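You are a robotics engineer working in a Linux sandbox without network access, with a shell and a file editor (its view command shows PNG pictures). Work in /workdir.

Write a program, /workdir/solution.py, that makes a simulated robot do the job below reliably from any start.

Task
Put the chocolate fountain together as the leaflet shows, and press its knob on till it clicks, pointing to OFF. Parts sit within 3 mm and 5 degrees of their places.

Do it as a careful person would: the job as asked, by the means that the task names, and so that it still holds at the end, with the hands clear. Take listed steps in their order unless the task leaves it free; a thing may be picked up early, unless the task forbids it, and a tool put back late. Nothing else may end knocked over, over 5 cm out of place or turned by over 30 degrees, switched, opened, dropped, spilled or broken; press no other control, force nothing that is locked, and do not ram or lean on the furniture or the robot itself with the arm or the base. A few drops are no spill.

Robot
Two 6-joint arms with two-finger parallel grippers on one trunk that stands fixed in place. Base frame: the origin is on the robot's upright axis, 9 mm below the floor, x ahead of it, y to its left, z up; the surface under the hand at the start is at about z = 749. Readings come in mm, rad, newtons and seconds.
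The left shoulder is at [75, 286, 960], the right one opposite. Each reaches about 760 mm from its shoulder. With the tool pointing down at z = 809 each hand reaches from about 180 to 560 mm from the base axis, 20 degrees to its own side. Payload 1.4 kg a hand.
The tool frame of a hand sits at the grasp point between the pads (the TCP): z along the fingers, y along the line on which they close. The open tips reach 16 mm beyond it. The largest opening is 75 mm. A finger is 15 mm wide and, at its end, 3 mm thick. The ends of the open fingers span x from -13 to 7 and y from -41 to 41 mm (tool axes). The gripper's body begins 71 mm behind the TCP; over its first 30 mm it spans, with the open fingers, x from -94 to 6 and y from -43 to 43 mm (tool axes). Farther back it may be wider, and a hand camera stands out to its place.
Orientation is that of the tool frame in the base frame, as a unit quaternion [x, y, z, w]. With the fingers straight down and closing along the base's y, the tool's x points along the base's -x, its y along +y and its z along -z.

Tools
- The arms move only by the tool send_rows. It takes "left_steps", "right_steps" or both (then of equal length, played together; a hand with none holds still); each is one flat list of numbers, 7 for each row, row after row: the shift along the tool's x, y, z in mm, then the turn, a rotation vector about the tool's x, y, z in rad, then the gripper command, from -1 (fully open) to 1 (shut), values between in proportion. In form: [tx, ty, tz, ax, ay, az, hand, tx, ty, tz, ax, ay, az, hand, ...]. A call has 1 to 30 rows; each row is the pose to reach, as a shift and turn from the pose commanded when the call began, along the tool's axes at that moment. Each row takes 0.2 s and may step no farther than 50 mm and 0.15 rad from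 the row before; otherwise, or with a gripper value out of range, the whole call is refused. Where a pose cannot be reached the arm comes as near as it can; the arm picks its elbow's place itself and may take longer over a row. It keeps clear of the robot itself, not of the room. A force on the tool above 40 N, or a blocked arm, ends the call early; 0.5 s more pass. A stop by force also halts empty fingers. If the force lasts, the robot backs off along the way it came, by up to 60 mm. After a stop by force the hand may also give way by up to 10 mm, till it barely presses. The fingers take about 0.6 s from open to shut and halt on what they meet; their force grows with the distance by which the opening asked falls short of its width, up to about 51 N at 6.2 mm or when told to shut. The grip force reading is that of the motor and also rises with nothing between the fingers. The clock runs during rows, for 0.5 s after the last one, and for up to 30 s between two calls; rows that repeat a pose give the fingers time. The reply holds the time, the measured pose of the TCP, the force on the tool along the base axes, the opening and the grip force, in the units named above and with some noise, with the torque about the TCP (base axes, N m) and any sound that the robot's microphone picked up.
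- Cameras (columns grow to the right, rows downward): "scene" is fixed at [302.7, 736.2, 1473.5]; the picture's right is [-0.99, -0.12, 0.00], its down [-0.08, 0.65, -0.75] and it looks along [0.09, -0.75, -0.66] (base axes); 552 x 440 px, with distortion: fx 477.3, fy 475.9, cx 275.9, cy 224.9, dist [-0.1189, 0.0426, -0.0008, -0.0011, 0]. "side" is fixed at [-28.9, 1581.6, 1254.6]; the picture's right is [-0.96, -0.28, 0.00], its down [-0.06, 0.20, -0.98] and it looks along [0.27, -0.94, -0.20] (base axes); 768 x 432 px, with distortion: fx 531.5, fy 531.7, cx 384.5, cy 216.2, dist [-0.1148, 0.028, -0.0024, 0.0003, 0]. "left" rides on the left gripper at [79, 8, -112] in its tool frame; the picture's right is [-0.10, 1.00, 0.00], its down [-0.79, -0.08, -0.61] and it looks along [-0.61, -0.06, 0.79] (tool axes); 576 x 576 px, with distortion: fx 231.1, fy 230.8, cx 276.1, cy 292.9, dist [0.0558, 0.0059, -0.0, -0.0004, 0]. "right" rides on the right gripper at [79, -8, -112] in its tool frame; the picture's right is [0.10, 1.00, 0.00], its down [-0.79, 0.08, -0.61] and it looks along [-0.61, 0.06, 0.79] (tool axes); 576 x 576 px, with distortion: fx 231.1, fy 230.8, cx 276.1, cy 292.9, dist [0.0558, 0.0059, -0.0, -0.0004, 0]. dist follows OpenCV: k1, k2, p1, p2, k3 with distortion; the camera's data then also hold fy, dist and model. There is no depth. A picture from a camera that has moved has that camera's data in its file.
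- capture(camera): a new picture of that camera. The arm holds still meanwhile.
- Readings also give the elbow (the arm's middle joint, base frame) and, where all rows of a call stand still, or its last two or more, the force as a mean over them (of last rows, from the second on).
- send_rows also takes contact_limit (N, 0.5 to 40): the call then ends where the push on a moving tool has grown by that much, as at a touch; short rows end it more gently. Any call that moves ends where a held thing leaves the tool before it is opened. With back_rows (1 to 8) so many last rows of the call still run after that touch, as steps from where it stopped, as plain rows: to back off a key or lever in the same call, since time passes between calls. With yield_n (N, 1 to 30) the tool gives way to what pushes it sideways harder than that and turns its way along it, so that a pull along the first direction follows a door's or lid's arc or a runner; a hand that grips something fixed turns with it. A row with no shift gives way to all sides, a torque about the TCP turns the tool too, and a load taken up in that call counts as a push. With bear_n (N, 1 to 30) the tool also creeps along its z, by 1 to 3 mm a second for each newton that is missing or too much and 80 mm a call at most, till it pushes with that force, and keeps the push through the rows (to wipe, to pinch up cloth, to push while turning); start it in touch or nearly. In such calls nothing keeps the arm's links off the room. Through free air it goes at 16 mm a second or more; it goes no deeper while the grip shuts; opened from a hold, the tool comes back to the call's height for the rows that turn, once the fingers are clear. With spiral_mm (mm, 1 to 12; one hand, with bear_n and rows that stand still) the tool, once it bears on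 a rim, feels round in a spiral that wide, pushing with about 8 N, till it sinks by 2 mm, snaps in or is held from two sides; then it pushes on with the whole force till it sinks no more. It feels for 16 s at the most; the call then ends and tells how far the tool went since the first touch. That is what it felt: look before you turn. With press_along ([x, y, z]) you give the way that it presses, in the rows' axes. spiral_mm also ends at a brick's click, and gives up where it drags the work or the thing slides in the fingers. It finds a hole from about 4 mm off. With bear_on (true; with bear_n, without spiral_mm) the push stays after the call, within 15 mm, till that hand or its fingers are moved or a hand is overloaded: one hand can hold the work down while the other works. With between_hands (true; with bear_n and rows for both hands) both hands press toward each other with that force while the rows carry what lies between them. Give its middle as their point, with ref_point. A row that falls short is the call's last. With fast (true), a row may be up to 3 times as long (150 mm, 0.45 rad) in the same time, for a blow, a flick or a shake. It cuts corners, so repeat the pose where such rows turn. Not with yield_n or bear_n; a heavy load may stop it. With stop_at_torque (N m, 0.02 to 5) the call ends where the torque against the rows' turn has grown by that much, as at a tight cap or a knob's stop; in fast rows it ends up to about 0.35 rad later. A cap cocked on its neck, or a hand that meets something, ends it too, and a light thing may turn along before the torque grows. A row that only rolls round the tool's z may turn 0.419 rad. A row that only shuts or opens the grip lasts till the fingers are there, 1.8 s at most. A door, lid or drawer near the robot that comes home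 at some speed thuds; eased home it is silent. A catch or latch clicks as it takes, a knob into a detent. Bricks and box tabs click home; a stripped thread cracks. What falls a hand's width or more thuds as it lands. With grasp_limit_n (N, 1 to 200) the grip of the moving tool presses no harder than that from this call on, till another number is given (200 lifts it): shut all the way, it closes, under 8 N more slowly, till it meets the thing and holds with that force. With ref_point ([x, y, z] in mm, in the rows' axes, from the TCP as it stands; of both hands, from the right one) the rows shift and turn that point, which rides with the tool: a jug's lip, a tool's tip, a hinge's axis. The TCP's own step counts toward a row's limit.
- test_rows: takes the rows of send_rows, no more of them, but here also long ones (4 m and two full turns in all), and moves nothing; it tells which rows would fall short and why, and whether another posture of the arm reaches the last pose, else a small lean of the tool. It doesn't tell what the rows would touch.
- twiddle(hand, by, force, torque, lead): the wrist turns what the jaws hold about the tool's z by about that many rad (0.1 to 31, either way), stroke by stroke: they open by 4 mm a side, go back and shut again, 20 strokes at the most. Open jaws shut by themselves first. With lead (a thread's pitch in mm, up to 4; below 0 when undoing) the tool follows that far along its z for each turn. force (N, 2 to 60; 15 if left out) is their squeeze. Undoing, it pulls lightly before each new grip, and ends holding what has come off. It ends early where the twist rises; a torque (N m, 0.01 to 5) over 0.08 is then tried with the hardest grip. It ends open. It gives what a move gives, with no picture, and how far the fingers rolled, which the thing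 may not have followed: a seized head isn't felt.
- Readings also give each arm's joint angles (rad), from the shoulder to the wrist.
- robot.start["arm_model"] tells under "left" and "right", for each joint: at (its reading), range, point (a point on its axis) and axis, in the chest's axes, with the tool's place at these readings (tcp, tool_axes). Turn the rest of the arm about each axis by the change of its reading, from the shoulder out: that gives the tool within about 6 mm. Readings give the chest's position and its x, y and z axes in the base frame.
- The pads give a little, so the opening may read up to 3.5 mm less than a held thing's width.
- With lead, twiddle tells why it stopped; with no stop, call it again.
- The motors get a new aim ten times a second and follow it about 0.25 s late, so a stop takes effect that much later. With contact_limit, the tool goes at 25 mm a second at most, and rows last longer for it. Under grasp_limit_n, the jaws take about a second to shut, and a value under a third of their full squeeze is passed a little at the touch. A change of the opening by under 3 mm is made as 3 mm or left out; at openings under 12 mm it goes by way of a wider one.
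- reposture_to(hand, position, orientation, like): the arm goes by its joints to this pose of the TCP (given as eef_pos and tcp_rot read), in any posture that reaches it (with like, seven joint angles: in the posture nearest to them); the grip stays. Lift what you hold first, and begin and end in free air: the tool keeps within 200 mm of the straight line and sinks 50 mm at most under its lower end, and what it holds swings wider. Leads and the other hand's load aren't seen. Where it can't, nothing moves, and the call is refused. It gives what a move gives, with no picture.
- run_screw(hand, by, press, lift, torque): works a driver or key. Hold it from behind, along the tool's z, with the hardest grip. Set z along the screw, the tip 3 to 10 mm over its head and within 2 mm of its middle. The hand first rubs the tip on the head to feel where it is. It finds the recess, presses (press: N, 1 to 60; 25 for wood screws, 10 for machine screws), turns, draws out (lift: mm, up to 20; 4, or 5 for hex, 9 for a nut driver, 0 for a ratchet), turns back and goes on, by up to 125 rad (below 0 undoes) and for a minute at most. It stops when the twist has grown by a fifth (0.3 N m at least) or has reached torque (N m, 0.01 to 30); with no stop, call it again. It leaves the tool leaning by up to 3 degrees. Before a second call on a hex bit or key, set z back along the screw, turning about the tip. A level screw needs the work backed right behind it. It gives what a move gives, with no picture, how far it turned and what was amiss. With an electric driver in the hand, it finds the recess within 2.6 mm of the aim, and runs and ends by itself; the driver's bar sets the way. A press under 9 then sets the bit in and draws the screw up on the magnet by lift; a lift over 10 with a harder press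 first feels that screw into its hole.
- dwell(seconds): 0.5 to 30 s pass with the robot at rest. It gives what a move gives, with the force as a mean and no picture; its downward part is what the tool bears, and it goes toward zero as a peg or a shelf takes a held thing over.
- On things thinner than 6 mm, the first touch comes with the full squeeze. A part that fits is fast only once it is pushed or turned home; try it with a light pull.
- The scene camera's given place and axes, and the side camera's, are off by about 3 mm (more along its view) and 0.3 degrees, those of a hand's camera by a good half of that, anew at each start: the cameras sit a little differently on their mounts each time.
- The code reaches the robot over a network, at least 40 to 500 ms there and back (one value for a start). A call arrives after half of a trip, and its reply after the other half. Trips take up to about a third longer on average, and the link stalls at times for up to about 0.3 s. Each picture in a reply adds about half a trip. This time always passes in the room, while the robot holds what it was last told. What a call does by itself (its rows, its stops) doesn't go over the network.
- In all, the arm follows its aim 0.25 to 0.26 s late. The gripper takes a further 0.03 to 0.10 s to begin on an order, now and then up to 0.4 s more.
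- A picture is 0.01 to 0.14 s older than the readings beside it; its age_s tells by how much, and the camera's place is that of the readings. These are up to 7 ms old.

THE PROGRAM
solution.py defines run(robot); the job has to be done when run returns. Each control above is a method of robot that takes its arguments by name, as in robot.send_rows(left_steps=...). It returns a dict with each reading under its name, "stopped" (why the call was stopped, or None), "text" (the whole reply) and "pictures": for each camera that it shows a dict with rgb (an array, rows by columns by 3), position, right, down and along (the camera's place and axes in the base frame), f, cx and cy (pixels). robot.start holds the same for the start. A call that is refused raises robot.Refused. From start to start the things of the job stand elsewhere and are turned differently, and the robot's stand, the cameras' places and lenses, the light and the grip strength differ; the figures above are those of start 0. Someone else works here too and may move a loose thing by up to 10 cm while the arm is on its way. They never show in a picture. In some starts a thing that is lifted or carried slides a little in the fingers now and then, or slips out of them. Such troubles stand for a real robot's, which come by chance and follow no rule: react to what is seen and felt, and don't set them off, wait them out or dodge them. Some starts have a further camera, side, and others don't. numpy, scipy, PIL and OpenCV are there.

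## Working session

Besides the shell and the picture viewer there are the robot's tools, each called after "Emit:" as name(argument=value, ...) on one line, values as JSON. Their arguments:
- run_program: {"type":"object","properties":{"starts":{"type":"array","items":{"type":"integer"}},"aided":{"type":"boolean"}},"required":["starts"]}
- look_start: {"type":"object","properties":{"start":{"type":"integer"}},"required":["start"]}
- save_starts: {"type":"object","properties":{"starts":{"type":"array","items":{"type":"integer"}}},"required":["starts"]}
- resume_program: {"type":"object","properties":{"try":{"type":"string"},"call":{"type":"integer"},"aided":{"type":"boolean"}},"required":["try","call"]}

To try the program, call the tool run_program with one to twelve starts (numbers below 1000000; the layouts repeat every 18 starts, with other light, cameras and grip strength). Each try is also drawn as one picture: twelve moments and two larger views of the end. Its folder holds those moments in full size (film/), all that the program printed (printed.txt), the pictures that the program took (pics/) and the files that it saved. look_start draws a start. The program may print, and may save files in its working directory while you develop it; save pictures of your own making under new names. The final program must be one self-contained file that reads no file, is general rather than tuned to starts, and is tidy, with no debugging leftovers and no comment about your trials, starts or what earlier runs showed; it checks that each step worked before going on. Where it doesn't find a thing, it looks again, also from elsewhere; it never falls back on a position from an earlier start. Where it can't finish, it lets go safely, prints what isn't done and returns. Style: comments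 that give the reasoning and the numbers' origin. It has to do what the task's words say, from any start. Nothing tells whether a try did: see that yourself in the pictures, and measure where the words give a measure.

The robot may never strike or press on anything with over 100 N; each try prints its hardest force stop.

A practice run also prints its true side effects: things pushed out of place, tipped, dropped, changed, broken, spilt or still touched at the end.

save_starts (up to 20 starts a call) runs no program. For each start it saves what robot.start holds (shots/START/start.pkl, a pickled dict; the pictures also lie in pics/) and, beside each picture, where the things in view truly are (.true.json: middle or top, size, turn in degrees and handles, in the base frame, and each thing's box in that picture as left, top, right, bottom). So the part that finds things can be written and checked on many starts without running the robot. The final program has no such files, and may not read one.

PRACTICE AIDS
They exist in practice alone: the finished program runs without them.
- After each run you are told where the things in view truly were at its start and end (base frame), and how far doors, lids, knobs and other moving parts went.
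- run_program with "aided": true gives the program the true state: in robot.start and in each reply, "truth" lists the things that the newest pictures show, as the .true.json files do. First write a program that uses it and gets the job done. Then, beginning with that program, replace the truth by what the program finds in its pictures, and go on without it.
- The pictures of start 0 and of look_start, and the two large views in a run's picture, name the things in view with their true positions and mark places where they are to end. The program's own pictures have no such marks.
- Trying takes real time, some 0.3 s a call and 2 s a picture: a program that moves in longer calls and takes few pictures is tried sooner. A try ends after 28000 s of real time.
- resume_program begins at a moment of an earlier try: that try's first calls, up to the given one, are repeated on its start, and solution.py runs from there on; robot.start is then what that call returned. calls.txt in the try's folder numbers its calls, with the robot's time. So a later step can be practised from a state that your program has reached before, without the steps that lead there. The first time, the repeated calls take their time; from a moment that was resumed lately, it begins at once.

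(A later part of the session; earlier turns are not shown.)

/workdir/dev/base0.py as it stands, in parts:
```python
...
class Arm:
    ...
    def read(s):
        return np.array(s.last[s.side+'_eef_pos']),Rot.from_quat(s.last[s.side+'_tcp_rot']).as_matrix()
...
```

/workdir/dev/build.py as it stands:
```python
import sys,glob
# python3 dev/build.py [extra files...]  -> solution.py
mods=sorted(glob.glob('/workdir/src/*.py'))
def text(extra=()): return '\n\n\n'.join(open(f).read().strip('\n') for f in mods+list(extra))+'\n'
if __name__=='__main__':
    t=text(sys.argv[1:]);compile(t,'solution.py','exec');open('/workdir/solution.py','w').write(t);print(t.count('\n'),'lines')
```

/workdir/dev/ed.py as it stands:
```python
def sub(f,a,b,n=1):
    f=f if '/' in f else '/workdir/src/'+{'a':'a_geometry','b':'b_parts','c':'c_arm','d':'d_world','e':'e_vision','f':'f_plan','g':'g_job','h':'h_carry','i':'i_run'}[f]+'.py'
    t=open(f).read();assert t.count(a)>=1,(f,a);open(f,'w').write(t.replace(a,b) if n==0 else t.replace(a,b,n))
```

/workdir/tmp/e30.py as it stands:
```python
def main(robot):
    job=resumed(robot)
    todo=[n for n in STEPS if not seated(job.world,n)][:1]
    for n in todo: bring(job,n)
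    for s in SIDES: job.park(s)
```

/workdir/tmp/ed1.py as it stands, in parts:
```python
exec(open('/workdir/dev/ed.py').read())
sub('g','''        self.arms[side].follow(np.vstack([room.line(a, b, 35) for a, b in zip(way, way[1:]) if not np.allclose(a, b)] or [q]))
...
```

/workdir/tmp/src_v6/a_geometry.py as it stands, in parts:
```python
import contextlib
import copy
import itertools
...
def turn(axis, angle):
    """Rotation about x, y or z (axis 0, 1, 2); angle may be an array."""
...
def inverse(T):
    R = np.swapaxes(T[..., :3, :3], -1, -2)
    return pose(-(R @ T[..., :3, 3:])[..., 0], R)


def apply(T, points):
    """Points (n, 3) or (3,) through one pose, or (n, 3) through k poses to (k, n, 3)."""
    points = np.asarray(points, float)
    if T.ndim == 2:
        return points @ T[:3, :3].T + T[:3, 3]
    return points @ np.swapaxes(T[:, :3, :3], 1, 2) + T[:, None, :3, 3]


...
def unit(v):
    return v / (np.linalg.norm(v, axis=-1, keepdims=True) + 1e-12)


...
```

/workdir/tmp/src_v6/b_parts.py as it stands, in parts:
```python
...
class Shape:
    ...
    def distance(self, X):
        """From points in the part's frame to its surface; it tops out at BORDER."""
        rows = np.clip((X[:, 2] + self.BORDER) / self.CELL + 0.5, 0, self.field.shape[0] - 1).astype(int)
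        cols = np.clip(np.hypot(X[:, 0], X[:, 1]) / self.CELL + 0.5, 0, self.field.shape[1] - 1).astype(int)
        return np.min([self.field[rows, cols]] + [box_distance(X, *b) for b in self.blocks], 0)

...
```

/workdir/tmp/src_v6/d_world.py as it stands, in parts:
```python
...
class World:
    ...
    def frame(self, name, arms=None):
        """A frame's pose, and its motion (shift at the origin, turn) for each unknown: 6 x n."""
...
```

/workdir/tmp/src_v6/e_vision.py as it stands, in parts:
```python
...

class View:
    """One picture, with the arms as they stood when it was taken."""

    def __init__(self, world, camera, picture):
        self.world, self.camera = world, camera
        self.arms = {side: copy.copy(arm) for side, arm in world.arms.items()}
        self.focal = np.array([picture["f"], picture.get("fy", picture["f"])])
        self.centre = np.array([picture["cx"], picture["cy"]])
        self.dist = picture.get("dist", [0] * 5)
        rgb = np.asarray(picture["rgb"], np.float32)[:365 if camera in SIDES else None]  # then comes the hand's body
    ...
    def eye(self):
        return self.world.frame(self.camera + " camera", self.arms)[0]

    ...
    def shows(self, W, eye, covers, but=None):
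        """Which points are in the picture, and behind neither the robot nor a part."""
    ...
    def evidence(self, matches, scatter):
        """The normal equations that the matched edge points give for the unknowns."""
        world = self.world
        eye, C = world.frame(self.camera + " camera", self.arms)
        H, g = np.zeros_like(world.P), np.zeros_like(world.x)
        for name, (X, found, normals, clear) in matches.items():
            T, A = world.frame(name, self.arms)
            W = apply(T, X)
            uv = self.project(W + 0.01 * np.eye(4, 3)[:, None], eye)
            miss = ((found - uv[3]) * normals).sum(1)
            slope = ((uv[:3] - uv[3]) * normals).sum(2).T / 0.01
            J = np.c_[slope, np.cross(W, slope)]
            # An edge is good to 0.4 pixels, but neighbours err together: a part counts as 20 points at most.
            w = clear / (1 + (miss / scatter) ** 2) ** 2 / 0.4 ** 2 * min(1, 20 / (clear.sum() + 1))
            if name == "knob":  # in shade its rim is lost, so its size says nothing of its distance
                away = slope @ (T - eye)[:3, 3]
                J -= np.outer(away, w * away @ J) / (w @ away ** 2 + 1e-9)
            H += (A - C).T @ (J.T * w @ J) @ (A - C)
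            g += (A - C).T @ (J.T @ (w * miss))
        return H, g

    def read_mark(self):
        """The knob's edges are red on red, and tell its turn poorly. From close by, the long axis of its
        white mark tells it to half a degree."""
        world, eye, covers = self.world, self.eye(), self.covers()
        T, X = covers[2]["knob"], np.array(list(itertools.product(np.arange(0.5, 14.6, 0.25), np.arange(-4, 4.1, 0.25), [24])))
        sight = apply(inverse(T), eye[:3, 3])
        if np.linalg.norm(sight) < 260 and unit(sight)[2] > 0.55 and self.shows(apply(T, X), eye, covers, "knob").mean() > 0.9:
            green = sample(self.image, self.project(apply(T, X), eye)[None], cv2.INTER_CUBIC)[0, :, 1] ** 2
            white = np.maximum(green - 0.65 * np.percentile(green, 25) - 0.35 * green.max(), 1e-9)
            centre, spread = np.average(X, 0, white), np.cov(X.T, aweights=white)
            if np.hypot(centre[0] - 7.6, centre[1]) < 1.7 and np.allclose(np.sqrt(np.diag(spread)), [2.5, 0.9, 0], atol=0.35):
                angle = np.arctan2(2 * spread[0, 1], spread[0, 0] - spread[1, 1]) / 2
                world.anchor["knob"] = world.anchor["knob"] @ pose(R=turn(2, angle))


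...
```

```bash
cd /workdir && cat > tmp/x.py <<'EOF'
exec(open('/workdir/dev/ed.py').read())
sub('e','''            if name == "knob":  # in shade its rim is lost, so its size says nothing of its distance
                away = slope @ (T - eye)[:3, 3]
                J -= np.outer(away, w * away @ J) / (w @ away ** 2 + 1e-9)
''','''            if name == "knob":
                # In shade its rim is lost, so its size says nothing of its distance. Nor does its fin's
                # outline from the side say anything of its turn.
                spin = (slope * np.cross(T[:3, 2], W - T[:3, 3])).sum(1) * (not from_above(T, eye))
                blind = np.c_[slope @ (T - eye)[:3, 3], spin]
                J -= blind @ np.linalg.solve(blind.T * w @ blind + 1e-9 * np.eye(2), blind.T * w @ J)
''')
sub('e','''        sight = apply(inverse(T), eye[:3, 3])
        if np.linalg.norm(sight) < 260 and unit(sight)[2] > 0.55 and self.shows(apply(T, X), eye, covers, "knob").mean() > 0.9:
''','''        close = np.linalg.norm((T - eye)[:3, 3]) < 260
        if close and from_above(T, eye) and self.shows(apply(T, X), eye, covers, "knob").mean() > 0.9:
''')
sub('e','''class View:
''','''def from_above(T, eye):
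    """Whether an eye looks down on a part at T by more than about 35 degrees."""
    return unit(apply(inverse(T), eye[:3, 3]))[2] > 0.55


class View:
''')
EOF
python3 tmp/x.py && cat dev/hooks.py dev/trace.py dev/stub.py; sed -n 360,400p runs/035_start168/calls.txt | cut -c1-100
```

```text
# ======== dev hooks
import pickle, time, traceback
np.set_printoptions(precision=1,suppress=True,linewidth=190)
LOG=[];SNAP=[];STATE={}
class Spy:
    def __init__(s,r): s.r=r;s.start=r.start;s.Refused=r.Refused;s.n=0;s.last=r.start;s.truth=r.start.get('truth');s.t=0;LOG.append(('start',r.start))
    def __getattr__(s,name):
        if name.startswith('__'): raise AttributeError(name)
        def f(**kw):
            s.n+=1;out=getattr(s.r,name)(**kw)
            if name=='capture': LOG.append(('cap',kw['camera'],out,s.n));s.truth=out.get('truth')
            elif name!='test_rows':
                LOG.append(('go',name,kw,s.n,out));s.last=out;s.t=out.get('clock',s.t)
                extra=[l for l in out['text'].split('\n') if not l.startswith(('left_','right_','chest','clock')) and 'joints allow' not in l and 'mean' not in l]
                if extra or out['stopped']: print('   [call',s.n,name,extra,out['stopped'],']')
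            for t in out.get('truth') or ():
                n=TN.get(t['name']);job=s.__dict__.get('job')
                if n and job:
                    c=np.array(t['centre']);was=s.__dict__.setdefault('was',{})
                    if job.world.parent.get(n) in SIDES: was.pop(n,None);continue
                    if n in was and np.linalg.norm(c-was[n])>4: print('   ** MOVED at call',s.n,n,was[n],'->',c,'tilt',t['tilt'])
                    was[n]=c
            return out
        return f
def save(): pickle.dump(LOG,open('log.pkl','wb'));pickle.dump(SNAP,open('snap.pkl','wb'));pickle.dump(STATE,open('state.pkl','wb'))
def freeze(job):
    w={k:copy.deepcopy(v) for k,v in job.world.__dict__.items() if k!='arms'}
    a={s:{k:copy.deepcopy(v) for k,v in A.__dict__.items() if k not in('robot','reply','arms')} for s,A in job.arms.items()}
    j={k:copy.deepcopy(v) for k,v in job.__dict__.items() if k not in('robot','arms','world','carry')}
    return w,a,j
def thaw(job,st):
    job.world.__dict__.update(copy.deepcopy(st[0]));job.__dict__.update(copy.deepcopy(st[2]))
    for s in SIDES: job.arms[s].__dict__.update(copy.deepcopy(st[1][s]))
def blank_job(robot):
    job=Job.__new__(Job);job.robot=robot;job.carry=None;job.arms={s:Arm.__new__(Arm) for s in SIDES}
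    for A in job.arms.values(): A.robot=robot;A.arms=job.arms;A.reply=getattr(robot,'start',None)
    job.world=World.__new__(World);job.world.arms=job.arms;return job
def sn(n): return ''.join(p[:2] for p in n.split()) if ' ' in n else n[:5]
def _wrap(cls,name,after=None,before=None):
    f=getattr(cls,name)
    def g(self,*a,**k):
        if before: before(self,*a,**k)
        r=f(self,*a,**k)
        if after: after(self,r,*a,**k)
        return r
    setattr(cls,name,g)
def _p(job,*a): print(f'{job.robot.n:4d} {job.robot.t:5.0f}s',*a)
def _errs(job,names=None):
    if not job.robot.truth: return ''
    out=[];w=job.world;E={}
    for t in job.robot.truth:
        n=TN.get(t['name'])
        if n in w.parts():
            T=w.where(n);c=apply(T,(40*(n=='base'),0,SHAPES[n].height/2));E[n]=c-t['centre']
    if not E: return ''
    m=np.median(list(E.values()),0)
    return ' |'+''.join(f' {sn(n)}{(e-m).round()}' for n,e in E.items() if np.abs(e-m).max()>(3.5 if w.parent[n]=='table' else 2))
def _before_look(job,cam,*a,**k): job.robot.pre=freeze(job)
def _after_look(job,v,cam,*a,**k):
    post=freeze(job);post[0].pop('P');job.robot.pre[0]['P']=job.robot.pre[0]['P'].astype(np.float64)
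    SNAP.append((job.robot.n,cam,job.robot.pre,post))
    _p(job,f'look#{len(SNAP)-1}',cam,' '.join(f'{sn(n)}:{a*100:.0f}/{b}' for n,(a,b) in v.seen.items() if b>=20),_errs(job))
_wrap(Job,'look',_after_look,_before_look)
def _after_ease(job,r,side,*a,**k):
    A=job.arms[side];h=job.world.held_by(side);x=''
    if h and h[0] in STEPS and STEPS[h[0]][0] in job.world.parent:
        d=inverse(seat(job.world,h[0]))@job.world.where(h[0])
        if np.hypot(*d[:2,3])<30: x=f'rel {d[:3,3]} lean {lean(d):.1f}'+(f' yaw {np.degrees(heading(d[:,0])):.1f}' if h[0]=='knob' else '')
    _p(job,'  ease',side,r,x,'trim',(1000*A.trim).round(),'F',A.force)
_wrap(Job,'ease',_after_ease)
def _mark(tag):
    def f(o,*a,**k):
        job=getattr(o,'job',o);c=(o.name,o.side,{**vars(o.move),'grasp':vars(o.grasp)},a) if job is not o else a
        STATE[job.robot.n]=STATE.get(job.robot.n) or (*freeze(job),tag,c)
        _p(job,tag.upper(),*((o.name,o.side,f'p{o.grasp.pitch} y{np.degrees(heading(o.move.put[:,0])):.0f} w{o.grasp.width} c{o.move.cost:.0f}') if job is not o else a),f'cpu {time.process_time():.0f}')
    return f
for _n in('survey','find_again'): _wrap(Job,_n,None,_mark(_n))
for _n in('fit','take','set_down','press','give_up','rub','drag','lose'): _wrap(Carry,_n,None,_mark(_n))
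_tb=turn_base
def turn_base(job): _mark('turn_base')(job);job.robot.job=job;return _tb(job)
_asm=bring
def bring(job,name,later=None): _mark('assemble')(job,name);job.robot.job=job;return _asm(job,name,later)
_wrap(Arm,'set_gap',lambda A,r,mm,**k:print(f'{A.robot.n:4d}          gap',mm,'->',A.gap))
_find=TableMap.find
def _f(self,names,*a,**k):
    r=list(_find(self,names,*a,**k));print('      find',' '.join(f'{sn(n)}:{s:.2f}@{T[0,3]:.0f},{T[1,3]:.0f}' for s,n,T in r));return iter(r)
TableMap.find=_f
_ti=Trouble.__init__
def _t(self,*a): print('   !! Trouble',*a);_ti(self,*a)
Trouble.__init__=_t
_run=run
def run(robot):
    robot=Spy(robot);np.set_printoptions(precision=1,suppress=True,linewidth=190)
    try: (globals().get('main') or _run)(robot)
    except Exception: print(traceback.format_exc())
    print('END',robot.n,robot.t,'cpu',time.process_time());save();print('\n'*3000)
TN={'fountain base':'base','fountain basin':'basin','long column tube':'long tube','medium column tube':'medium tube','short column tube':'short tube','large fountain tier':'large tier','medium fountain tier':'medium tier','small fountain tier':'small tier','fountain crown':'crown','drying peg':'peg','fountain knob':'knob','fountain auger':'auger'}
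def true_poses(things):
    W={}
    for t in things:
        if t['name'] in TN:
            n=TN[t['name']];c=np.array(t['centre'],float);c[2]=t['foot_top_z'][0];y=np.radians(t['yaw'])
            if n=='base': W[n]=pose(c+40*level(y+np.pi/2),turn(2,y-np.pi/2));W['shaft']=W[n]@SHAFT_ON_BASE
            else: W[n]=pose(c,turn(2,y+np.pi/2))
    if 'auger' in W and 'peg' not in W: W['peg']=shifted(W['auger'],-10*UP)
    return W
def shot_truth(i):
    import glob,json
    return true_poses([t for f in glob.glob(f'/workdir/shots/{i}/pics/*.true.json') for t in json.load(open(f))['things']])
class StubArm:
    def __init__(s,q): s.q=q;s.gap=75
class Stub:
    def __init__(s,W,cal=None,arms=None):
        s.W=W;s.table=W['base'][2,3];s.cal=cal or {k:np.zeros(21) for k in SIDES}
        s.arms=arms or {k:StubArm(PARK) for k in SIDES}
        P=[(-80,400),(-80,-400),(160,400),(160,-400)]
        for n,T in W.items(): P+=list(apply(T,SHAPES[n].skin)[:,:2])
        P+=list(apply(W['base'],[(160,36,0),(160,-36,0)])[:,:2])
        s.F=ConvexHull(P).equations;s.F2=ConvexHull(P[4:]).equations
    def mount(s,side): return pose((80,8.5,-113.2),rotation((-.4965,-.5476,1.6021))) if side=='left' else pose((77.7,-7.9,-113.1),rotation((-.5335,-.4838,1.4158)))
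    unseen=0
    def where(s,n): return pose(s.table*UP) if n=='table' else s.W[n]
    def poses(s): return s.W
    def held_by(s,p): return []
    def fence(s): return s.F
    def patch(s): return s.F2
    def G(s,side): x=s.cal[side];return pose(ROOT[side]+x[15:18],rotation(x[12:15]))@pose(-ROOT[side])
    def dq(s,side,q): x=s.cal[side];return x[:6]+np.r_[0,x[18:21],0,0]*joint_loads(side,q,Arm.EMPTY)
    def links(s,side,q):
        p,a,T=chain(side,q+s.dq(side,q));G=s.G(side);return apply(G,p),a@G[:3,:3].T,G@T
    def tool(s,side,q): return s.links(side,q)[2]
    def joints(s,side,T):
        t=backward(side,inverse(s.G(side))@T);q=t-s.cal[side][:6]
        for _ in range(2): q=t-s.dq(side,q)
        return q
STACK={'basin':(75,70),'auger':(97,45),'long tube':(79,222),'large tier':(129,175),'medium tube':(165,138),'medium tier':(195,109),'short tube':(227,77),'small tier':(245,59),'crown':(273,31)}

CAL0={'left':np.array([-0.0051, 0.0008, 0.0195, -0.0822, -0.0377, 0.004, -0.0003, -0.0001, -0.0001, -0.3141, -0.0052, 0.2565, 0.0002, -0.0173, -0.0008, -16.0637, -2.3244, 3.5176, 0.0011, -0.0014, 0.0099]),
'right':np.array([0.0045, 0.0003, 0.0021, 0.0093, 0.0246, 0.0069, -0.0006, 0.0001, 0.0002, 0.7459, -0.1403, -1.1667, 0.0039, -0.0159, 0.0007, 1.9736, 2.1114, -3.2904, 0.0008, 0.0, 0.0068])}

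class FakeRobot:
    def __init__(s,start): s.start=start
def draw(view,sc=1.5,names=None,extra=None,label=''):
    im=cv2.resize((view.image[:,:,::-1]**2*255).astype(np.uint8),None,fx=sc,fy=sc,interpolation=cv2.INTER_CUBIC);eye=view.eye();cov=view.covers()
    for n,T in list(cov[2].items())+(extra or []):
        for u in view.outline(n,T,eye,cov)[1]: cv2.circle(im,tuple(np.round(((u+.5)*sc-.5)*8).astype(int)),7,(255,0,255),-1,cv2.LINE_AA,3)
    im=np.ascontiguousarray(im[::-1,::-1]) if view.camera in SIDES else im
    cv2.putText(im,str(label),(5,22),0,.7,(0,0,255),2);return im
360 1104.2 s send_rows
361 1106.5 s send_rows
362 1106.8 s capture
363 1107.8 s capture
364 1109.2 s send_rows
365 1110.6 s send_rows
366 1113.4 s send_rows
367 1113.8 s capture
368 1114.5 s capture
369 1117.8 s send_rows
370 1122.8 s send_rows
371 1129.8 s send_rows
372 1130.0 s capture
373 1131.9 s send_rows
374 1136.7 s send_rows
375 1136.9 s capture
376 1139.9 s send_rows
377 1140.2 s capture
378 1146.5 s send_rows
379 1150.9 s send_rows
380 1155.3 s send_rows
381 1156.7 s send_rows
382 1159.4 s send_rows
383 1159.6 s capture
384 1164.1 s send_rows
385 1166.2 s send_rows
386 1171.8 s send_rows
387 1172.0 s capture
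388 1172.8 s capture
389 1180.3 s send_rows
390 1184.2 s send_rows
391 1184.5 s capture
392 1185.3 s capture
393 1190.8 s send_rows
394 1195.1 s send_rows
395 1199.9 s send_rows
396 1204.7 s send_rows
397 1207.8 s send_rows
398 1208.1 s capture
399 1208.9 s capture
400 1212.1 s send_rows
```

```bash
cd /workdir && python3 dev/resume.py tmp/e30.py 035_start168:370
```

```text
322381
```

Emit:
resume_program(try="035_start168", call=370, aided=true)

```text
start 168: the program ran to its end; ended at 1257 s after 48 calls; force stops 0; side effects: none; picture: runs/036_start168/film.png
truly, at the start (base frame, mm): fountain base middle [428.0, 249.0, 797.0], turned -56.0 degrees; fountain basin middle [265.0, 370.0, 752.0], turned -57.0 degrees; long column tube middle [649.0, 206.0, 782.0], turned -160.0 degrees; large fountain tier middle [565.0, -128.0, 750.0], turned -144.0 degrees; medium column tube middle [330.0, 91.0, 770.0], turned 112.0 degrees; medium fountain tier middle [543.0, 73.0, 748.0], turned 123.0 degrees; short column tube middle [574.0, 360.0, 762.0], turned 83.0 degrees; small fountain tier middle [366.0, 535.0, 746.0], turned 108.0 degrees; fountain crown middle [449.0, 440.0, 750.0], turned -177.0 degrees; fountain auger middle [686.0, 30.0, 838.0], turned -40.0 degrees; fountain knob middle [406.0, 24.0, 744.0], turned -159.0 degrees; green lead middle [662.0, -208.0, 735.0]; orange lead middle [721.0, -298.0, 735.0]; fountain leaflet middle [682.0, 489.0, 865.0], turned -52.0 degrees; green plug middle [762.0, -110.0, 740.0], turned -56.0 degrees; green plug middle [791.0, -154.0, 740.0], turned -56.0 degrees
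truly, at the end (base frame, mm): fountain base middle [428.0, 249.0, 797.0], turned -56.0 degrees; fountain basin middle [461.0, 272.0, 827.0], turned -125.0 degrees; long column tube middle [462.0, 271.0, 861.0], turned 175.0 degrees; large fountain tier middle [462.0, 271.0, 879.0], turned -172.0 degrees; medium column tube middle [462.0, 270.0, 935.0], turned -145.0 degrees; medium fountain tier middle [462.0, 270.0, 943.0], turned 134.0 degrees; short column tube middle [462.0, 270.0, 989.0], turned 141.0 degrees; small fountain tier middle [462.0, 270.0, 991.0], turned 50.0 degrees; fountain crown middle [462.0, 270.0, 1023.0], turned -173.0 degrees; fountain auger middle [461.0, 272.0, 925.0], turned -28.0 degrees; fountain knob middle [358.0, 203.0, 777.0], turned -57.0 degrees
truly, parts that move: date tag printer roll cover turns from 0 (shut) to 100 (open) degrees: -0 at the start, -0 to -0 on the way, -0 at the end
```

```bash
cd /workdir && cat > tmp/x.py <<'EOF'
exec(open('/workdir/dev/ed.py').read())
sub('a','''import contextlib
''','''"""Puts the chocolate fountain together in the leaflet's order and presses its knob on, pointing to OFF.

The parts fit to about a millimetre, while the soft arms are read up to 6 degrees and a centimetre wrong.
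So the work is steered by pictures:

- Every picture is matched against the parts' outlines. That corrects one shared belief (World) of where
  the parts are and of how each arm and camera errs.
- Grasps and ways are planned in that belief, clear of the table, the other parts and the robot.
- Each part is looked at before it is taken, in the hand, over its seat (by both hands) and once let go.
  One that has been moved, has slipped or has caught is looked for and tried again.

Lengths are in mm, angles in rad unless they are called degrees, poses in the robot's base frame.
"""
import contextlib
''')
EOF
python3 tmp/x.py && python3 dev/build.py dev/hooks.py dev/stub.py dev/trace.py
```

```text
2182 lines
```

Emit:
run_program(starts=[202,208,210,211,214,205,200,215,207,199], aided=true)

```text
start 202: the program ran to its end; ended at 1274 s after 425 calls; force stops 0; side effects: none; picture: runs/037_start202/film.png
truly, at the start (base frame, mm): fountain base middle [420.0, -133.0, 805.0], turned -95.0 degrees; fountain basin middle [298.0, 133.0, 760.0], turned -46.0 degrees; long column tube middle [551.0, -296.0, 790.0], turned -108.0 degrees; large fountain tier middle [220.0, -414.0, 758.0], turned 25.0 degrees; medium column tube middle [341.0, -257.0, 778.0], turned -98.0 degrees; medium fountain tier middle [402.0, -382.0, 756.0], turned -115.0 degrees; short column tube middle [239.0, -201.0, 770.0], turned 111.0 degrees; small fountain tier middle [530.0, 80.0, 754.0], turned -11.0 degrees; fountain crown middle [487.0, -518.0, 758.0], turned -127.0 degrees; fountain auger middle [531.0, -373.0, 846.0], turned -94.0 degrees; fountain knob middle [243.0, -109.0, 752.0], turned -65.0 degrees; drying peg middle [531.0, -373.0, 758.0],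 turned -94.0 degrees; green lead middle [246.0, -607.0, 743.0]; green plug middle [386.0, -596.0, 748.0], turned -96.0 degrees; green plug middle [380.0, -648.0, 748.0], turned -96.0 degrees
truly, at the end (base frame, mm): fountain base middle [420.0, -133.0, 805.0], turned -95.0 degrees; fountain basin middle [460.0, -136.0, 835.0], turned -92.0 degrees; long column tube middle [460.0, -136.0, 869.0], turned -90.0 degrees; large fountain tier middle [461.0, -136.0, 887.0], turned -77.0 degrees; medium column tube middle [461.0, -137.0, 943.0], turned -118.0 degrees; medium fountain tier middle [461.0, -137.0, 951.0], turned -76.0 degrees; short column tube middle [460.0, -137.0, 997.0], turned 162.0 degrees; small fountain tier middle [461.0, -137.0, 999.0], turned -16.0 degrees; fountain crown middle [460.0, -137.0, 1031.0], turned -75.0 degrees; fountain auger middle [460.0, -137.0, 933.0], turned -54.0 degrees; fountain knob middle [336.0, -125.0, 785.0], turned -95.0 degrees
truly, parts that move: date tag printer roll cover turns from 0 (shut) to 100 (open) degrees: -0 at the start, -0 to -0 on the way, -0 at the end

start 208: the program ran to its end; ended at 1318 s after 417 calls; force stops 0; side effects: none; picture: runs/037_start208/film.png
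truly, at the start (base frame, mm): fountain base middle [374.0, -3.0, 802.0], turned -93.0 degrees; fountain basin middle [328.0, 257.0, 757.0], turned -94.0 degrees; long column tube middle [514.0, 162.0, 787.0], turned 179.0 degrees; large fountain tier middle [235.0, -315.0, 755.0], turned -30.0 degrees; medium column tube middle [334.0, -164.0, 775.0], turned -142.0 degrees; medium fountain tier middle [446.0, -315.0, 753.0], turned -57.0 degrees; short column tube middle [541.0, -41.0, 767.0], turned -55.0 degrees; small fountain tier middle [498.0, 259.0, 751.0], turned -170.0 degrees; fountain crown middle [542.0, -157.0, 755.0], turned -124.0 degrees; fountain auger middle [579.0, -287.0, 843.0], turned -77.0 degrees; fountain knob middle [204.0, -6.0, 749.0], turned -47.0 degrees
truly, at the end (base frame, mm): fountain base middle [374.0, -3.0, 802.0], turned -93.0 degrees; fountain basin middle [414.0, -5.0, 832.0], turned -119.0 degrees; long column tube middle [414.0, -6.0, 866.0], turned 151.0 degrees; large fountain tier middle [415.0, -6.0, 884.0], turned 81.0 degrees; medium column tube middle [415.0, -6.0, 940.0], turned -152.0 degrees; medium fountain tier middle [415.0, -5.0, 948.0], turned -9.0 degrees; short column tube middle [415.0, -6.0, 994.0], turned -36.0 degrees; small fountain tier middle [415.0, -7.0, 996.0], turned 156.0 degrees; fountain crown middle [415.0, -6.0, 1028.0], turned -99.0 degrees; fountain auger middle [414.0, -6.0, 930.0], turned -37.0 degrees; fountain knob middle [290.0, 2.0, 782.0], turned -93.0 degrees
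truly, parts that move: date tag printer roll cover turns from 0 (shut) to 100 (open) degrees: 18.8 at the start, 18.8 to 18.8 on the way, 18.8 at the end

start 210: the program ran to its end; ended at 1288 s after 429 calls; force stops 0; side effects: none; picture: runs/037_start210/film.png
truly, at the start (base frame, mm): fountain base middle [411.0, -176.0, 801.0], turned -98.0 degrees; fountain basin middle [351.0, 62.0, 756.0], turned 80.0 degrees; long column tube middle [567.0, -310.0, 786.0], turned -19.0 degrees; large fountain tier middle [254.0, -499.0, 754.0], turned 101.0 degrees; medium column tube middle [583.0, -137.0, 774.0], turned -108.0 degrees; medium fountain tier middle [513.0, -465.0, 752.0], turned -87.0 degrees; short column tube middle [216.0, -360.0, 766.0], turned 61.0 degrees; small fountain tier middle [511.0, -1.0, 750.0], turned 0.0 degrees; fountain crown middle [309.0, -346.0, 754.0], turned 87.0 degrees; fountain auger middle [456.0, -334.0, 842.0], turned -88.0 degrees; fountain knob middle [252.0, -174.0, 748.0], turned 155.0 degrees; drying peg middle [456.0, -334.0, 754.0], turned -88.0 degrees; green plug middle [416.0, -634.0, 743.0], turned -97.0 degrees; green lead middle [277.0, -643.0, 739.0]; green plug middle [410.0, -686.0, 743.0], turned -97.0 degrees
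truly, at the end (base frame, mm): fountain base middle [411.0, -176.0, 801.0], turned -98.0 degrees; fountain basin middle [450.0, -181.0, 831.0], turned 92.0 degrees; long column tube middle [450.0, -182.0, 865.0], turned -58.0 degrees; large fountain tier middle [450.0, -182.0, 883.0], turned -117.0 degrees; medium column tube middle [451.0, -182.0, 939.0], turned -80.0 degrees; medium fountain tier middle [451.0, -182.0, 947.0], turned -45.0 degrees; short column tube middle [451.0, -182.0, 993.0], turned 122.0 degrees; small fountain tier middle [452.0, -182.0, 995.0], turned 19.0 degrees; fountain crown middle [452.0, -182.0, 1027.0], turned 153.0 degrees; fountain auger middle [450.0, -182.0, 929.0], turned -87.0 degrees; fountain knob middle [327.0, -164.0, 781.0], turned -98.0 degrees
truly, parts that move: date tag printer roll cover turns from 0 (shut) to 100 (open) degrees: 12.9 at the start, 12.9 to 12.9 on the way, 12.9 at the end

start 211: the program ran to its end; ended at 1313 s after 453 calls; force stops 0; side effects: none; picture: runs/037_start211/film.png
truly, at the start (base frame, mm): fountain base middle [527.0, -215.0, 797.0], turned 79.0 degrees; fountain basin middle [400.0, 88.0, 752.0], turned -171.0 degrees; long column tube middle [542.0, -64.0, 782.0], turned 2.0 degrees; large fountain tier middle [315.0, -433.0, 750.0], turned 80.0 degrees; medium column tube middle [359.0, -192.0, 770.0], turned 17.0 degrees; medium fountain tier middle [445.0, -551.0, 748.0], turned 161.0 degrees; short column tube middle [286.0, -233.0, 762.0], turned 168.0 degrees; small fountain tier middle [631.0, 21.0, 746.0], turned -22.0 degrees; fountain crown middle [459.0, -354.0, 750.0], turned -59.0 degrees; fountain auger middle [625.0, -413.0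, 838.0], turned -68.0 degrees; fountain knob middle [621.0, -78.0, 744.0], turned -156.0 degrees; drying peg middle [625.0, -413.0, 750.0], turned -68.0 degrees
truly, at the end (base frame, mm): fountain base middle [510.0, -210.0, 797.0], turned 60.0 degrees; fountain basin middle [476.0, -191.0, 827.0], turned 160.0 degrees; long column tube middle [476.0, -190.0, 861.0], turned 38.0 degrees; large fountain tier middle [477.0, -190.0, 879.0], turned 117.0 degrees; medium column tube middle [476.0, -190.0, 935.0], turned 33.0 degrees; medium fountain tier middle [476.0, -190.0, 943.0], turned -156.0 degrees; short column tube middle [476.0, -191.0, 989.0], turned 116.0 degrees; small fountain tier middle [476.0, -191.0, 991.0], turned -21.0 degrees; fountain crown middle [476.0, -191.0, 1023.0], turned -74.0 degrees; fountain auger middle [476.0, -190.0, 925.0], turned -40.0 degrees; fountain knob middle [583.0, -253.0, 777.0], turned 59.0 degrees
truly, parts that move: date tag printer roll cover turns from 0 (shut) to 100 (open) degrees: -0 at the start, -0 to -0 on the way, -0 at the end

start 214: the program ran to its end; ended at 1644 s after 571 calls; force stops 0; side effects: none; picture: runs/037_start214/film.png
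truly, at the start (base frame, mm): fountain base middle [486.0, -25.0, 809.0], turned 89.0 degrees; fountain basin middle [336.0, 170.0, 764.0], turned -84.0 degrees; long column tube middle [508.0, 148.0, 794.0], turned -46.0 degrees; large fountain tier middle [316.0, -338.0, 762.0], turned -96.0 degrees; medium column tube middle [307.0, -217.0, 782.0], turned 30.0 degrees; medium fountain tier middle [507.0, -393.0, 760.0], turned -176.0 degrees; short column tube middle [554.0, -221.0, 774.0], turned 48.0 degrees; small fountain tier middle [558.0, 267.0, 758.0], turned 97.0 degrees; fountain crown middle [710.0, -286.0, 762.0], turned 103.0 degrees; fountain auger middle [613.0, -342.0, 850.0], turned -96.0 degrees; fountain knob middle [266.0, -16.0, 756.0], turned -40.0 degrees; drying peg middle [613.0, -342.0, 762.0], turned -96.0 degrees; green lead middle [413.0, -551.0, 747.0]; green plug middle [547.0, -512.0, 752.0], turned -84.0 degrees
truly, at the end (base frame, mm): fountain base middle [474.0, -23.0, 809.0], turned 69.0 degrees; fountain basin middle [436.0, -9.0, 839.0], turned -84.0 degrees; long column tube middle [436.0, -8.0, 873.0], turned -67.0 degrees; large fountain tier middle [437.0, -8.0, 891.0], turned -41.0 degrees; medium column tube middle [436.0, -8.0, 947.0], turned 55.0 degrees; medium fountain tier middle [437.0, -7.0, 955.0], turned -121.0 degrees; short column tube middle [437.0, -7.0, 1001.0], turned 73.0 degrees; small fountain tier middle [437.0, -8.0, 1003.0], turned 64.0 degrees; fountain crown middle [437.0, -7.0, 1035.0], turned 135.0 degrees; fountain auger middle [436.0, -8.0, 937.0], turned -53.0 degrees; fountain knob middle [552.0, -52.0, 789.0], turned 69.0 degrees
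truly, parts that move: date tag printer roll cover turns from 0 (shut) to 100 (open) degrees: -0 at the start, -0 to -0 on the way, -0 at the end

start 205: the program ran to its end; ended at 1450 s after 515 calls; force stops 0; side effects: none; picture: runs/037_start205/film.png
truly, at the start (base frame, mm): fountain base middle [363.0, 63.0, 811.0], turned -41.0 degrees; fountain basin middle [131.0, 279.0, 766.0], turned 127.0 degrees; long column tube middle [361.0, 250.0, 796.0], turned 176.0 degrees; large fountain tier middle [444.0, -206.0, 764.0], turned -156.0 degrees; medium column tube middle [497.0, 237.0, 784.0], turned -113.0 degrees; medium fountain tier middle [571.0, -68.0, 762.0], turned 120.0 degrees; short column tube middle [563.0, 111.0, 776.0], turned 138.0 degrees; small fountain tier middle [292.0, 321.0, 760.0], turned -52.0 degrees; fountain crown middle [418.0, 329.0, 764.0], turned 49.0 degrees; fountain auger middle [690.0, 7.0, 852.0], turned -66.0 degrees; fountain knob middle [283.0, 187.0, 758.0], turned -16.0 degrees; fountain leaflet middle [587.0, 391.0, 879.0], turned -60.0 degrees
truly, at the end (base frame, mm): fountain base middle [365.0, 63.0, 811.0], turned -44.0 degrees; fountain basin middle [393.0, 92.0, 841.0], turned 97.0 degrees; long column tube middle [393.0, 91.0, 875.0], turned 131.0 degrees; large fountain tier middle [394.0, 91.0, 893.0], turned -142.0 degrees; medium column tube middle [394.0, 91.0, 949.0], turned -120.0 degrees; medium fountain tier middle [394.0, 91.0, 957.0], turned 142.0 degrees; short column tube middle [394.0, 91.0, 1003.0], turned -176.0 degrees; small fountain tier middle [394.0, 92.0, 1005.0], turned -144.0 degrees; fountain crown middle [394.0, 91.0, 1037.0], turned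 26.0 degrees; fountain auger middle [392.0, 92.0, 939.0], turned -39.0 degrees; fountain knob middle [307.0, 2.0, 791.0], turned -42.0 degrees
truly, parts that move: date tag printer roll cover turns from 0 (shut) to 100 (open) degrees: -0 at the start, -0 to -0 on the way, -0 at the end

start 200: the program ran to its end; ended at 1140 s after 402 calls; force stops 0; side effects: none; picture: runs/037_start200/film.png
truly, at the start (base frame, mm): fountain base middle [418.0, -2.0, 811.0], turned 99.0 degrees; fountain basin middle [293.0, 198.0, 767.0], turned -75.0 degrees; long column tube middle [492.0, 156.0, 797.0], turned 101.0 degrees; large fountain tier middle [372.0, -357.0, 765.0], turned 10.0 degrees; medium column tube middle [367.0, -144.0, 785.0], turned -81.0 degrees; medium fountain tier middle [527.0, -219.0, 763.0], turned -139.0 degrees; short column tube middle [600.0, -10.0, 777.0], turned -100.0 degrees; small fountain tier middle [512.0, 269.0, 761.0], turned 41.0 degrees; fountain crown middle [584.0, 137.0, 765.0], turned -71.0 degrees; fountain auger middle [686.0, -250.0, 853.0], turned -67.0 degrees; fountain knob middle [294.0, -187.0, 759.0], turned -67.0 degrees
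truly, at the end (base frame, mm): fountain base middle [418.0, -2.0, 811.0], turned 99.0 degrees; fountain basin middle [379.0, -8.0, 842.0], turned -98.0 degrees; long column tube middle [378.0, -8.0, 876.0], turned 84.0 degrees; large fountain tier middle [379.0, -7.0, 894.0], turned 124.0 degrees; medium column tube middle [378.0, -8.0, 950.0], turned -109.0 degrees; medium fountain tier middle [379.0, -8.0, 958.0], turned -108.0 degrees; short column tube middle [379.0, -8.0, 1004.0], turned -102.0 degrees; small fountain tier middle [380.0, -9.0, 1006.0], turned 5.0 degrees; fountain crown middle [379.0, -9.0, 1038.0], turned -101.0 degrees; fountain auger middle [378.0, -8.0, 940.0], turned -37.0 degrees; fountain knob middle [500.0, 12.0, 792.0], turned 100.0 degrees
truly, parts that move: date tag printer roll cover turns from 0 (shut) to 100 (open) degrees: 18.3 at the start, 18.3 to 18.3 on the way, 18.3 at the end

start 215: the program ran to its end; ended at 1208 s after 438 calls; force stops 0; side effects: none; picture: runs/037_start215/film.png
truly, at the start (base frame, mm): fountain base middle [467.0, 114.0, 796.0], turned -79.0 degrees; fountain basin middle [353.0, 318.0, 751.0], turned -83.0 degrees; long column tube middle [641.0, 202.0, 781.0], turned 121.0 degrees; large fountain tier middle [402.0, -210.0, 749.0], turned -169.0 degrees; medium column tube middle [315.0, 66.0, 769.0], turned -180.0 degrees; medium fountain tier middle [587.0, -146.0, 747.0], turned -176.0 degrees; short column tube middle [492.0, -47.0, 761.0], turned -177.0 degrees; small fountain tier middle [549.0, 299.0, 745.0], turned 37.0 degrees; fountain crown middle [648.0, -8.0, 749.0], turned 108.0 degrees; fountain auger middle [741.0, -19.0, 837.0], turned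 -84.0 degrees; fountain knob middle [375.0, -55.0, 743.0], turned 136.0 degrees; green lead middle [505.0, -378.0, 734.0]; orange lead middle [525.0, -484.0, 734.0]; green plug middle [645.0, -377.0, 739.0], turned -79.0 degrees; green plug middle [636.0, -326.0, 739.0], turned -79.0 degrees; orange plug middle [656.0, -432.0, 739.0], turned -79.0 degrees
truly, at the end (base frame, mm): fountain base middle [467.0, 114.0, 796.0], turned -79.0 degrees; fountain basin middle [507.0, 122.0, 826.0], turned -138.0 degrees; long column tube middle [507.0, 121.0, 860.0], turned 146.0 degrees; large fountain tier middle [507.0, 121.0, 878.0], turned -71.0 degrees; medium column tube middle [506.0, 121.0, 934.0], turned 160.0 degrees; medium fountain tier middle [507.0, 122.0, 942.0], turned -150.0 degrees; short column tube middle [507.0, 121.0, 988.0], turned -180.0 degrees; small fountain tier middle [508.0, 121.0, 990.0], turned 43.0 degrees; fountain crown middle [507.0, 121.0, 1022.0], turned 120.0 degrees; fountain auger middle [506.0, 121.0, 924.0], turned -65.0 degrees; fountain knob middle [384.0, 98.0, 776.0], turned -79.0 degrees
truly, parts that move: date tag printer roll cover turns from 0 (shut) to 100 (open) degrees: -0 at the start, -0 to -0 on the way, -0 at the end

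start 207: the program ran to its end; ended at 1212 s after 429 calls; force stops 0; side effects: none; picture: runs/037_start207/film.png
truly, at the start (base frame, mm): fountain base middle [539.0, 88.0, 806.0], turned 103.0 degrees; fountain basin middle [306.0, 259.0, 762.0], turned -75.0 degrees; long column tube middle [557.0, 248.0, 792.0], turned -59.0 degrees; large fountain tier middle [380.0, -231.0, 760.0], turned -10.0 degrees; medium column tube middle [377.0, 36.0, 780.0], turned -22.0 degrees; medium fountain tier middle [669.0, -220.0, 758.0], turned 46.0 degrees; short column tube middle [368.0, -77.0, 772.0], turned -171.0 degrees; small fountain tier middle [551.0, 371.0, 756.0], turned -152.0 degrees; fountain crown middle [552.0, -67.0, 760.0], turned 106.0 degrees; fountain auger middle [694.0, -66.0, 848.0], turned -73.0 degrees; fountain knob middle [307.0, 44.0, 754.0], turned 158.0 degrees; green lead middle [497.0, -426.0, 745.0]; orange lead middle [523.0, -531.0, 745.0]; green plug middle [625.0, -368.0, 749.0], turned -76.0 degrees; green plug middle [637.0, -418.0, 749.0], turned -76.0 degrees; orange plug middle [650.0, -473.0, 749.0], turned -76.0 degrees
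truly, at the end (base frame, mm): fountain base middle [527.0, 81.0, 806.0], turned 125.0 degrees; fountain basin middle [495.0, 59.0, 837.0], turned -109.0 degrees; long column tube middle [495.0, 58.0, 871.0], turned -84.0 degrees; large fountain tier middle [494.0, 58.0, 889.0], turned 4.0 degrees; medium column tube middle [495.0, 58.0, 945.0], turned -71.0 degrees; medium fountain tier middle [494.0, 57.0, 953.0], turned 79.0 degrees; short column tube middle [495.0, 57.0, 999.0], turned -144.0 degrees; small fountain tier middle [496.0, 57.0, 1001.0], turned 172.0 degrees; fountain crown middle [496.0, 57.0, 1033.0], turned 49.0 degrees; fountain auger middle [494.0, 58.0, 935.0], turned -46.0 degrees; fountain knob middle [596.0, 129.0, 787.0], turned 125.0 degrees
truly, parts that move: date tag printer roll cover turns from 0 (shut) to 100 (open) degrees: -0 at the start, -0 to -0 on the way, -0 at the end

start 199: the program ran to its end; ended at 1096 s after 406 calls; force stops 0; side effects: none; picture: runs/037_start199/film.png
truly, at the start (base frame, mm): fountain base middle [479.0, -224.0, 802.0], turned -99.0 degrees; fountain basin middle [369.0, 45.0, 757.0], turned 106.0 degrees; long column tube middle [524.0, -45.0, 787.0], turned -158.0 degrees; large fountain tier middle [274.0, -520.0, 755.0], turned -173.0 degrees; medium column tube middle [570.0, -545.0, 775.0], turned 174.0 degrees; medium fountain tier middle [445.0, -470.0, 753.0], turned -99.0 degrees; short column tube middle [361.0, -355.0, 767.0], turned -6.0 degrees; small fountain tier middle [578.0, 56.0, 751.0], turned 80.0 degrees; fountain crown middle [446.0, -358.0, 755.0], turned -91.0 degrees; fountain auger middle [573.0, -391.0, 843.0], turned -71.0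 degrees; fountain knob middle [300.0, -178.0, 749.0], turned 4.0 degrees; drying peg middle [573.0, -391.0, 755.0], turned -71.0 degrees; green lead middle [292.0, -668.0, 740.0]
truly, at the end (base frame, mm): fountain base middle [479.0, -224.0, 802.0], turned -99.0 degrees; fountain basin middle [519.0, -230.0, 832.0], turned 65.0 degrees; long column tube middle [519.0, -231.0, 866.0], turned -168.0 degrees; large fountain tier middle [520.0, -231.0, 884.0], turned -57.0 degrees; medium column tube middle [519.0, -231.0, 940.0], turned -161.0 degrees; medium fountain tier middle [520.0, -230.0, 948.0], turned -70.0 degrees; short column tube middle [519.0, -230.0, 994.0], turned 30.0 degrees; small fountain tier middle [519.0, -231.0, 996.0], turned 56.0 degrees; fountain crown middle [519.0, -230.0, 1028.0], turned -124.0 degrees; fountain auger middle [519.0, -231.0, 930.0], turned -49.0 degrees; fountain knob middle [396.0, -211.0, 782.0], turned -99.0 degrees
```

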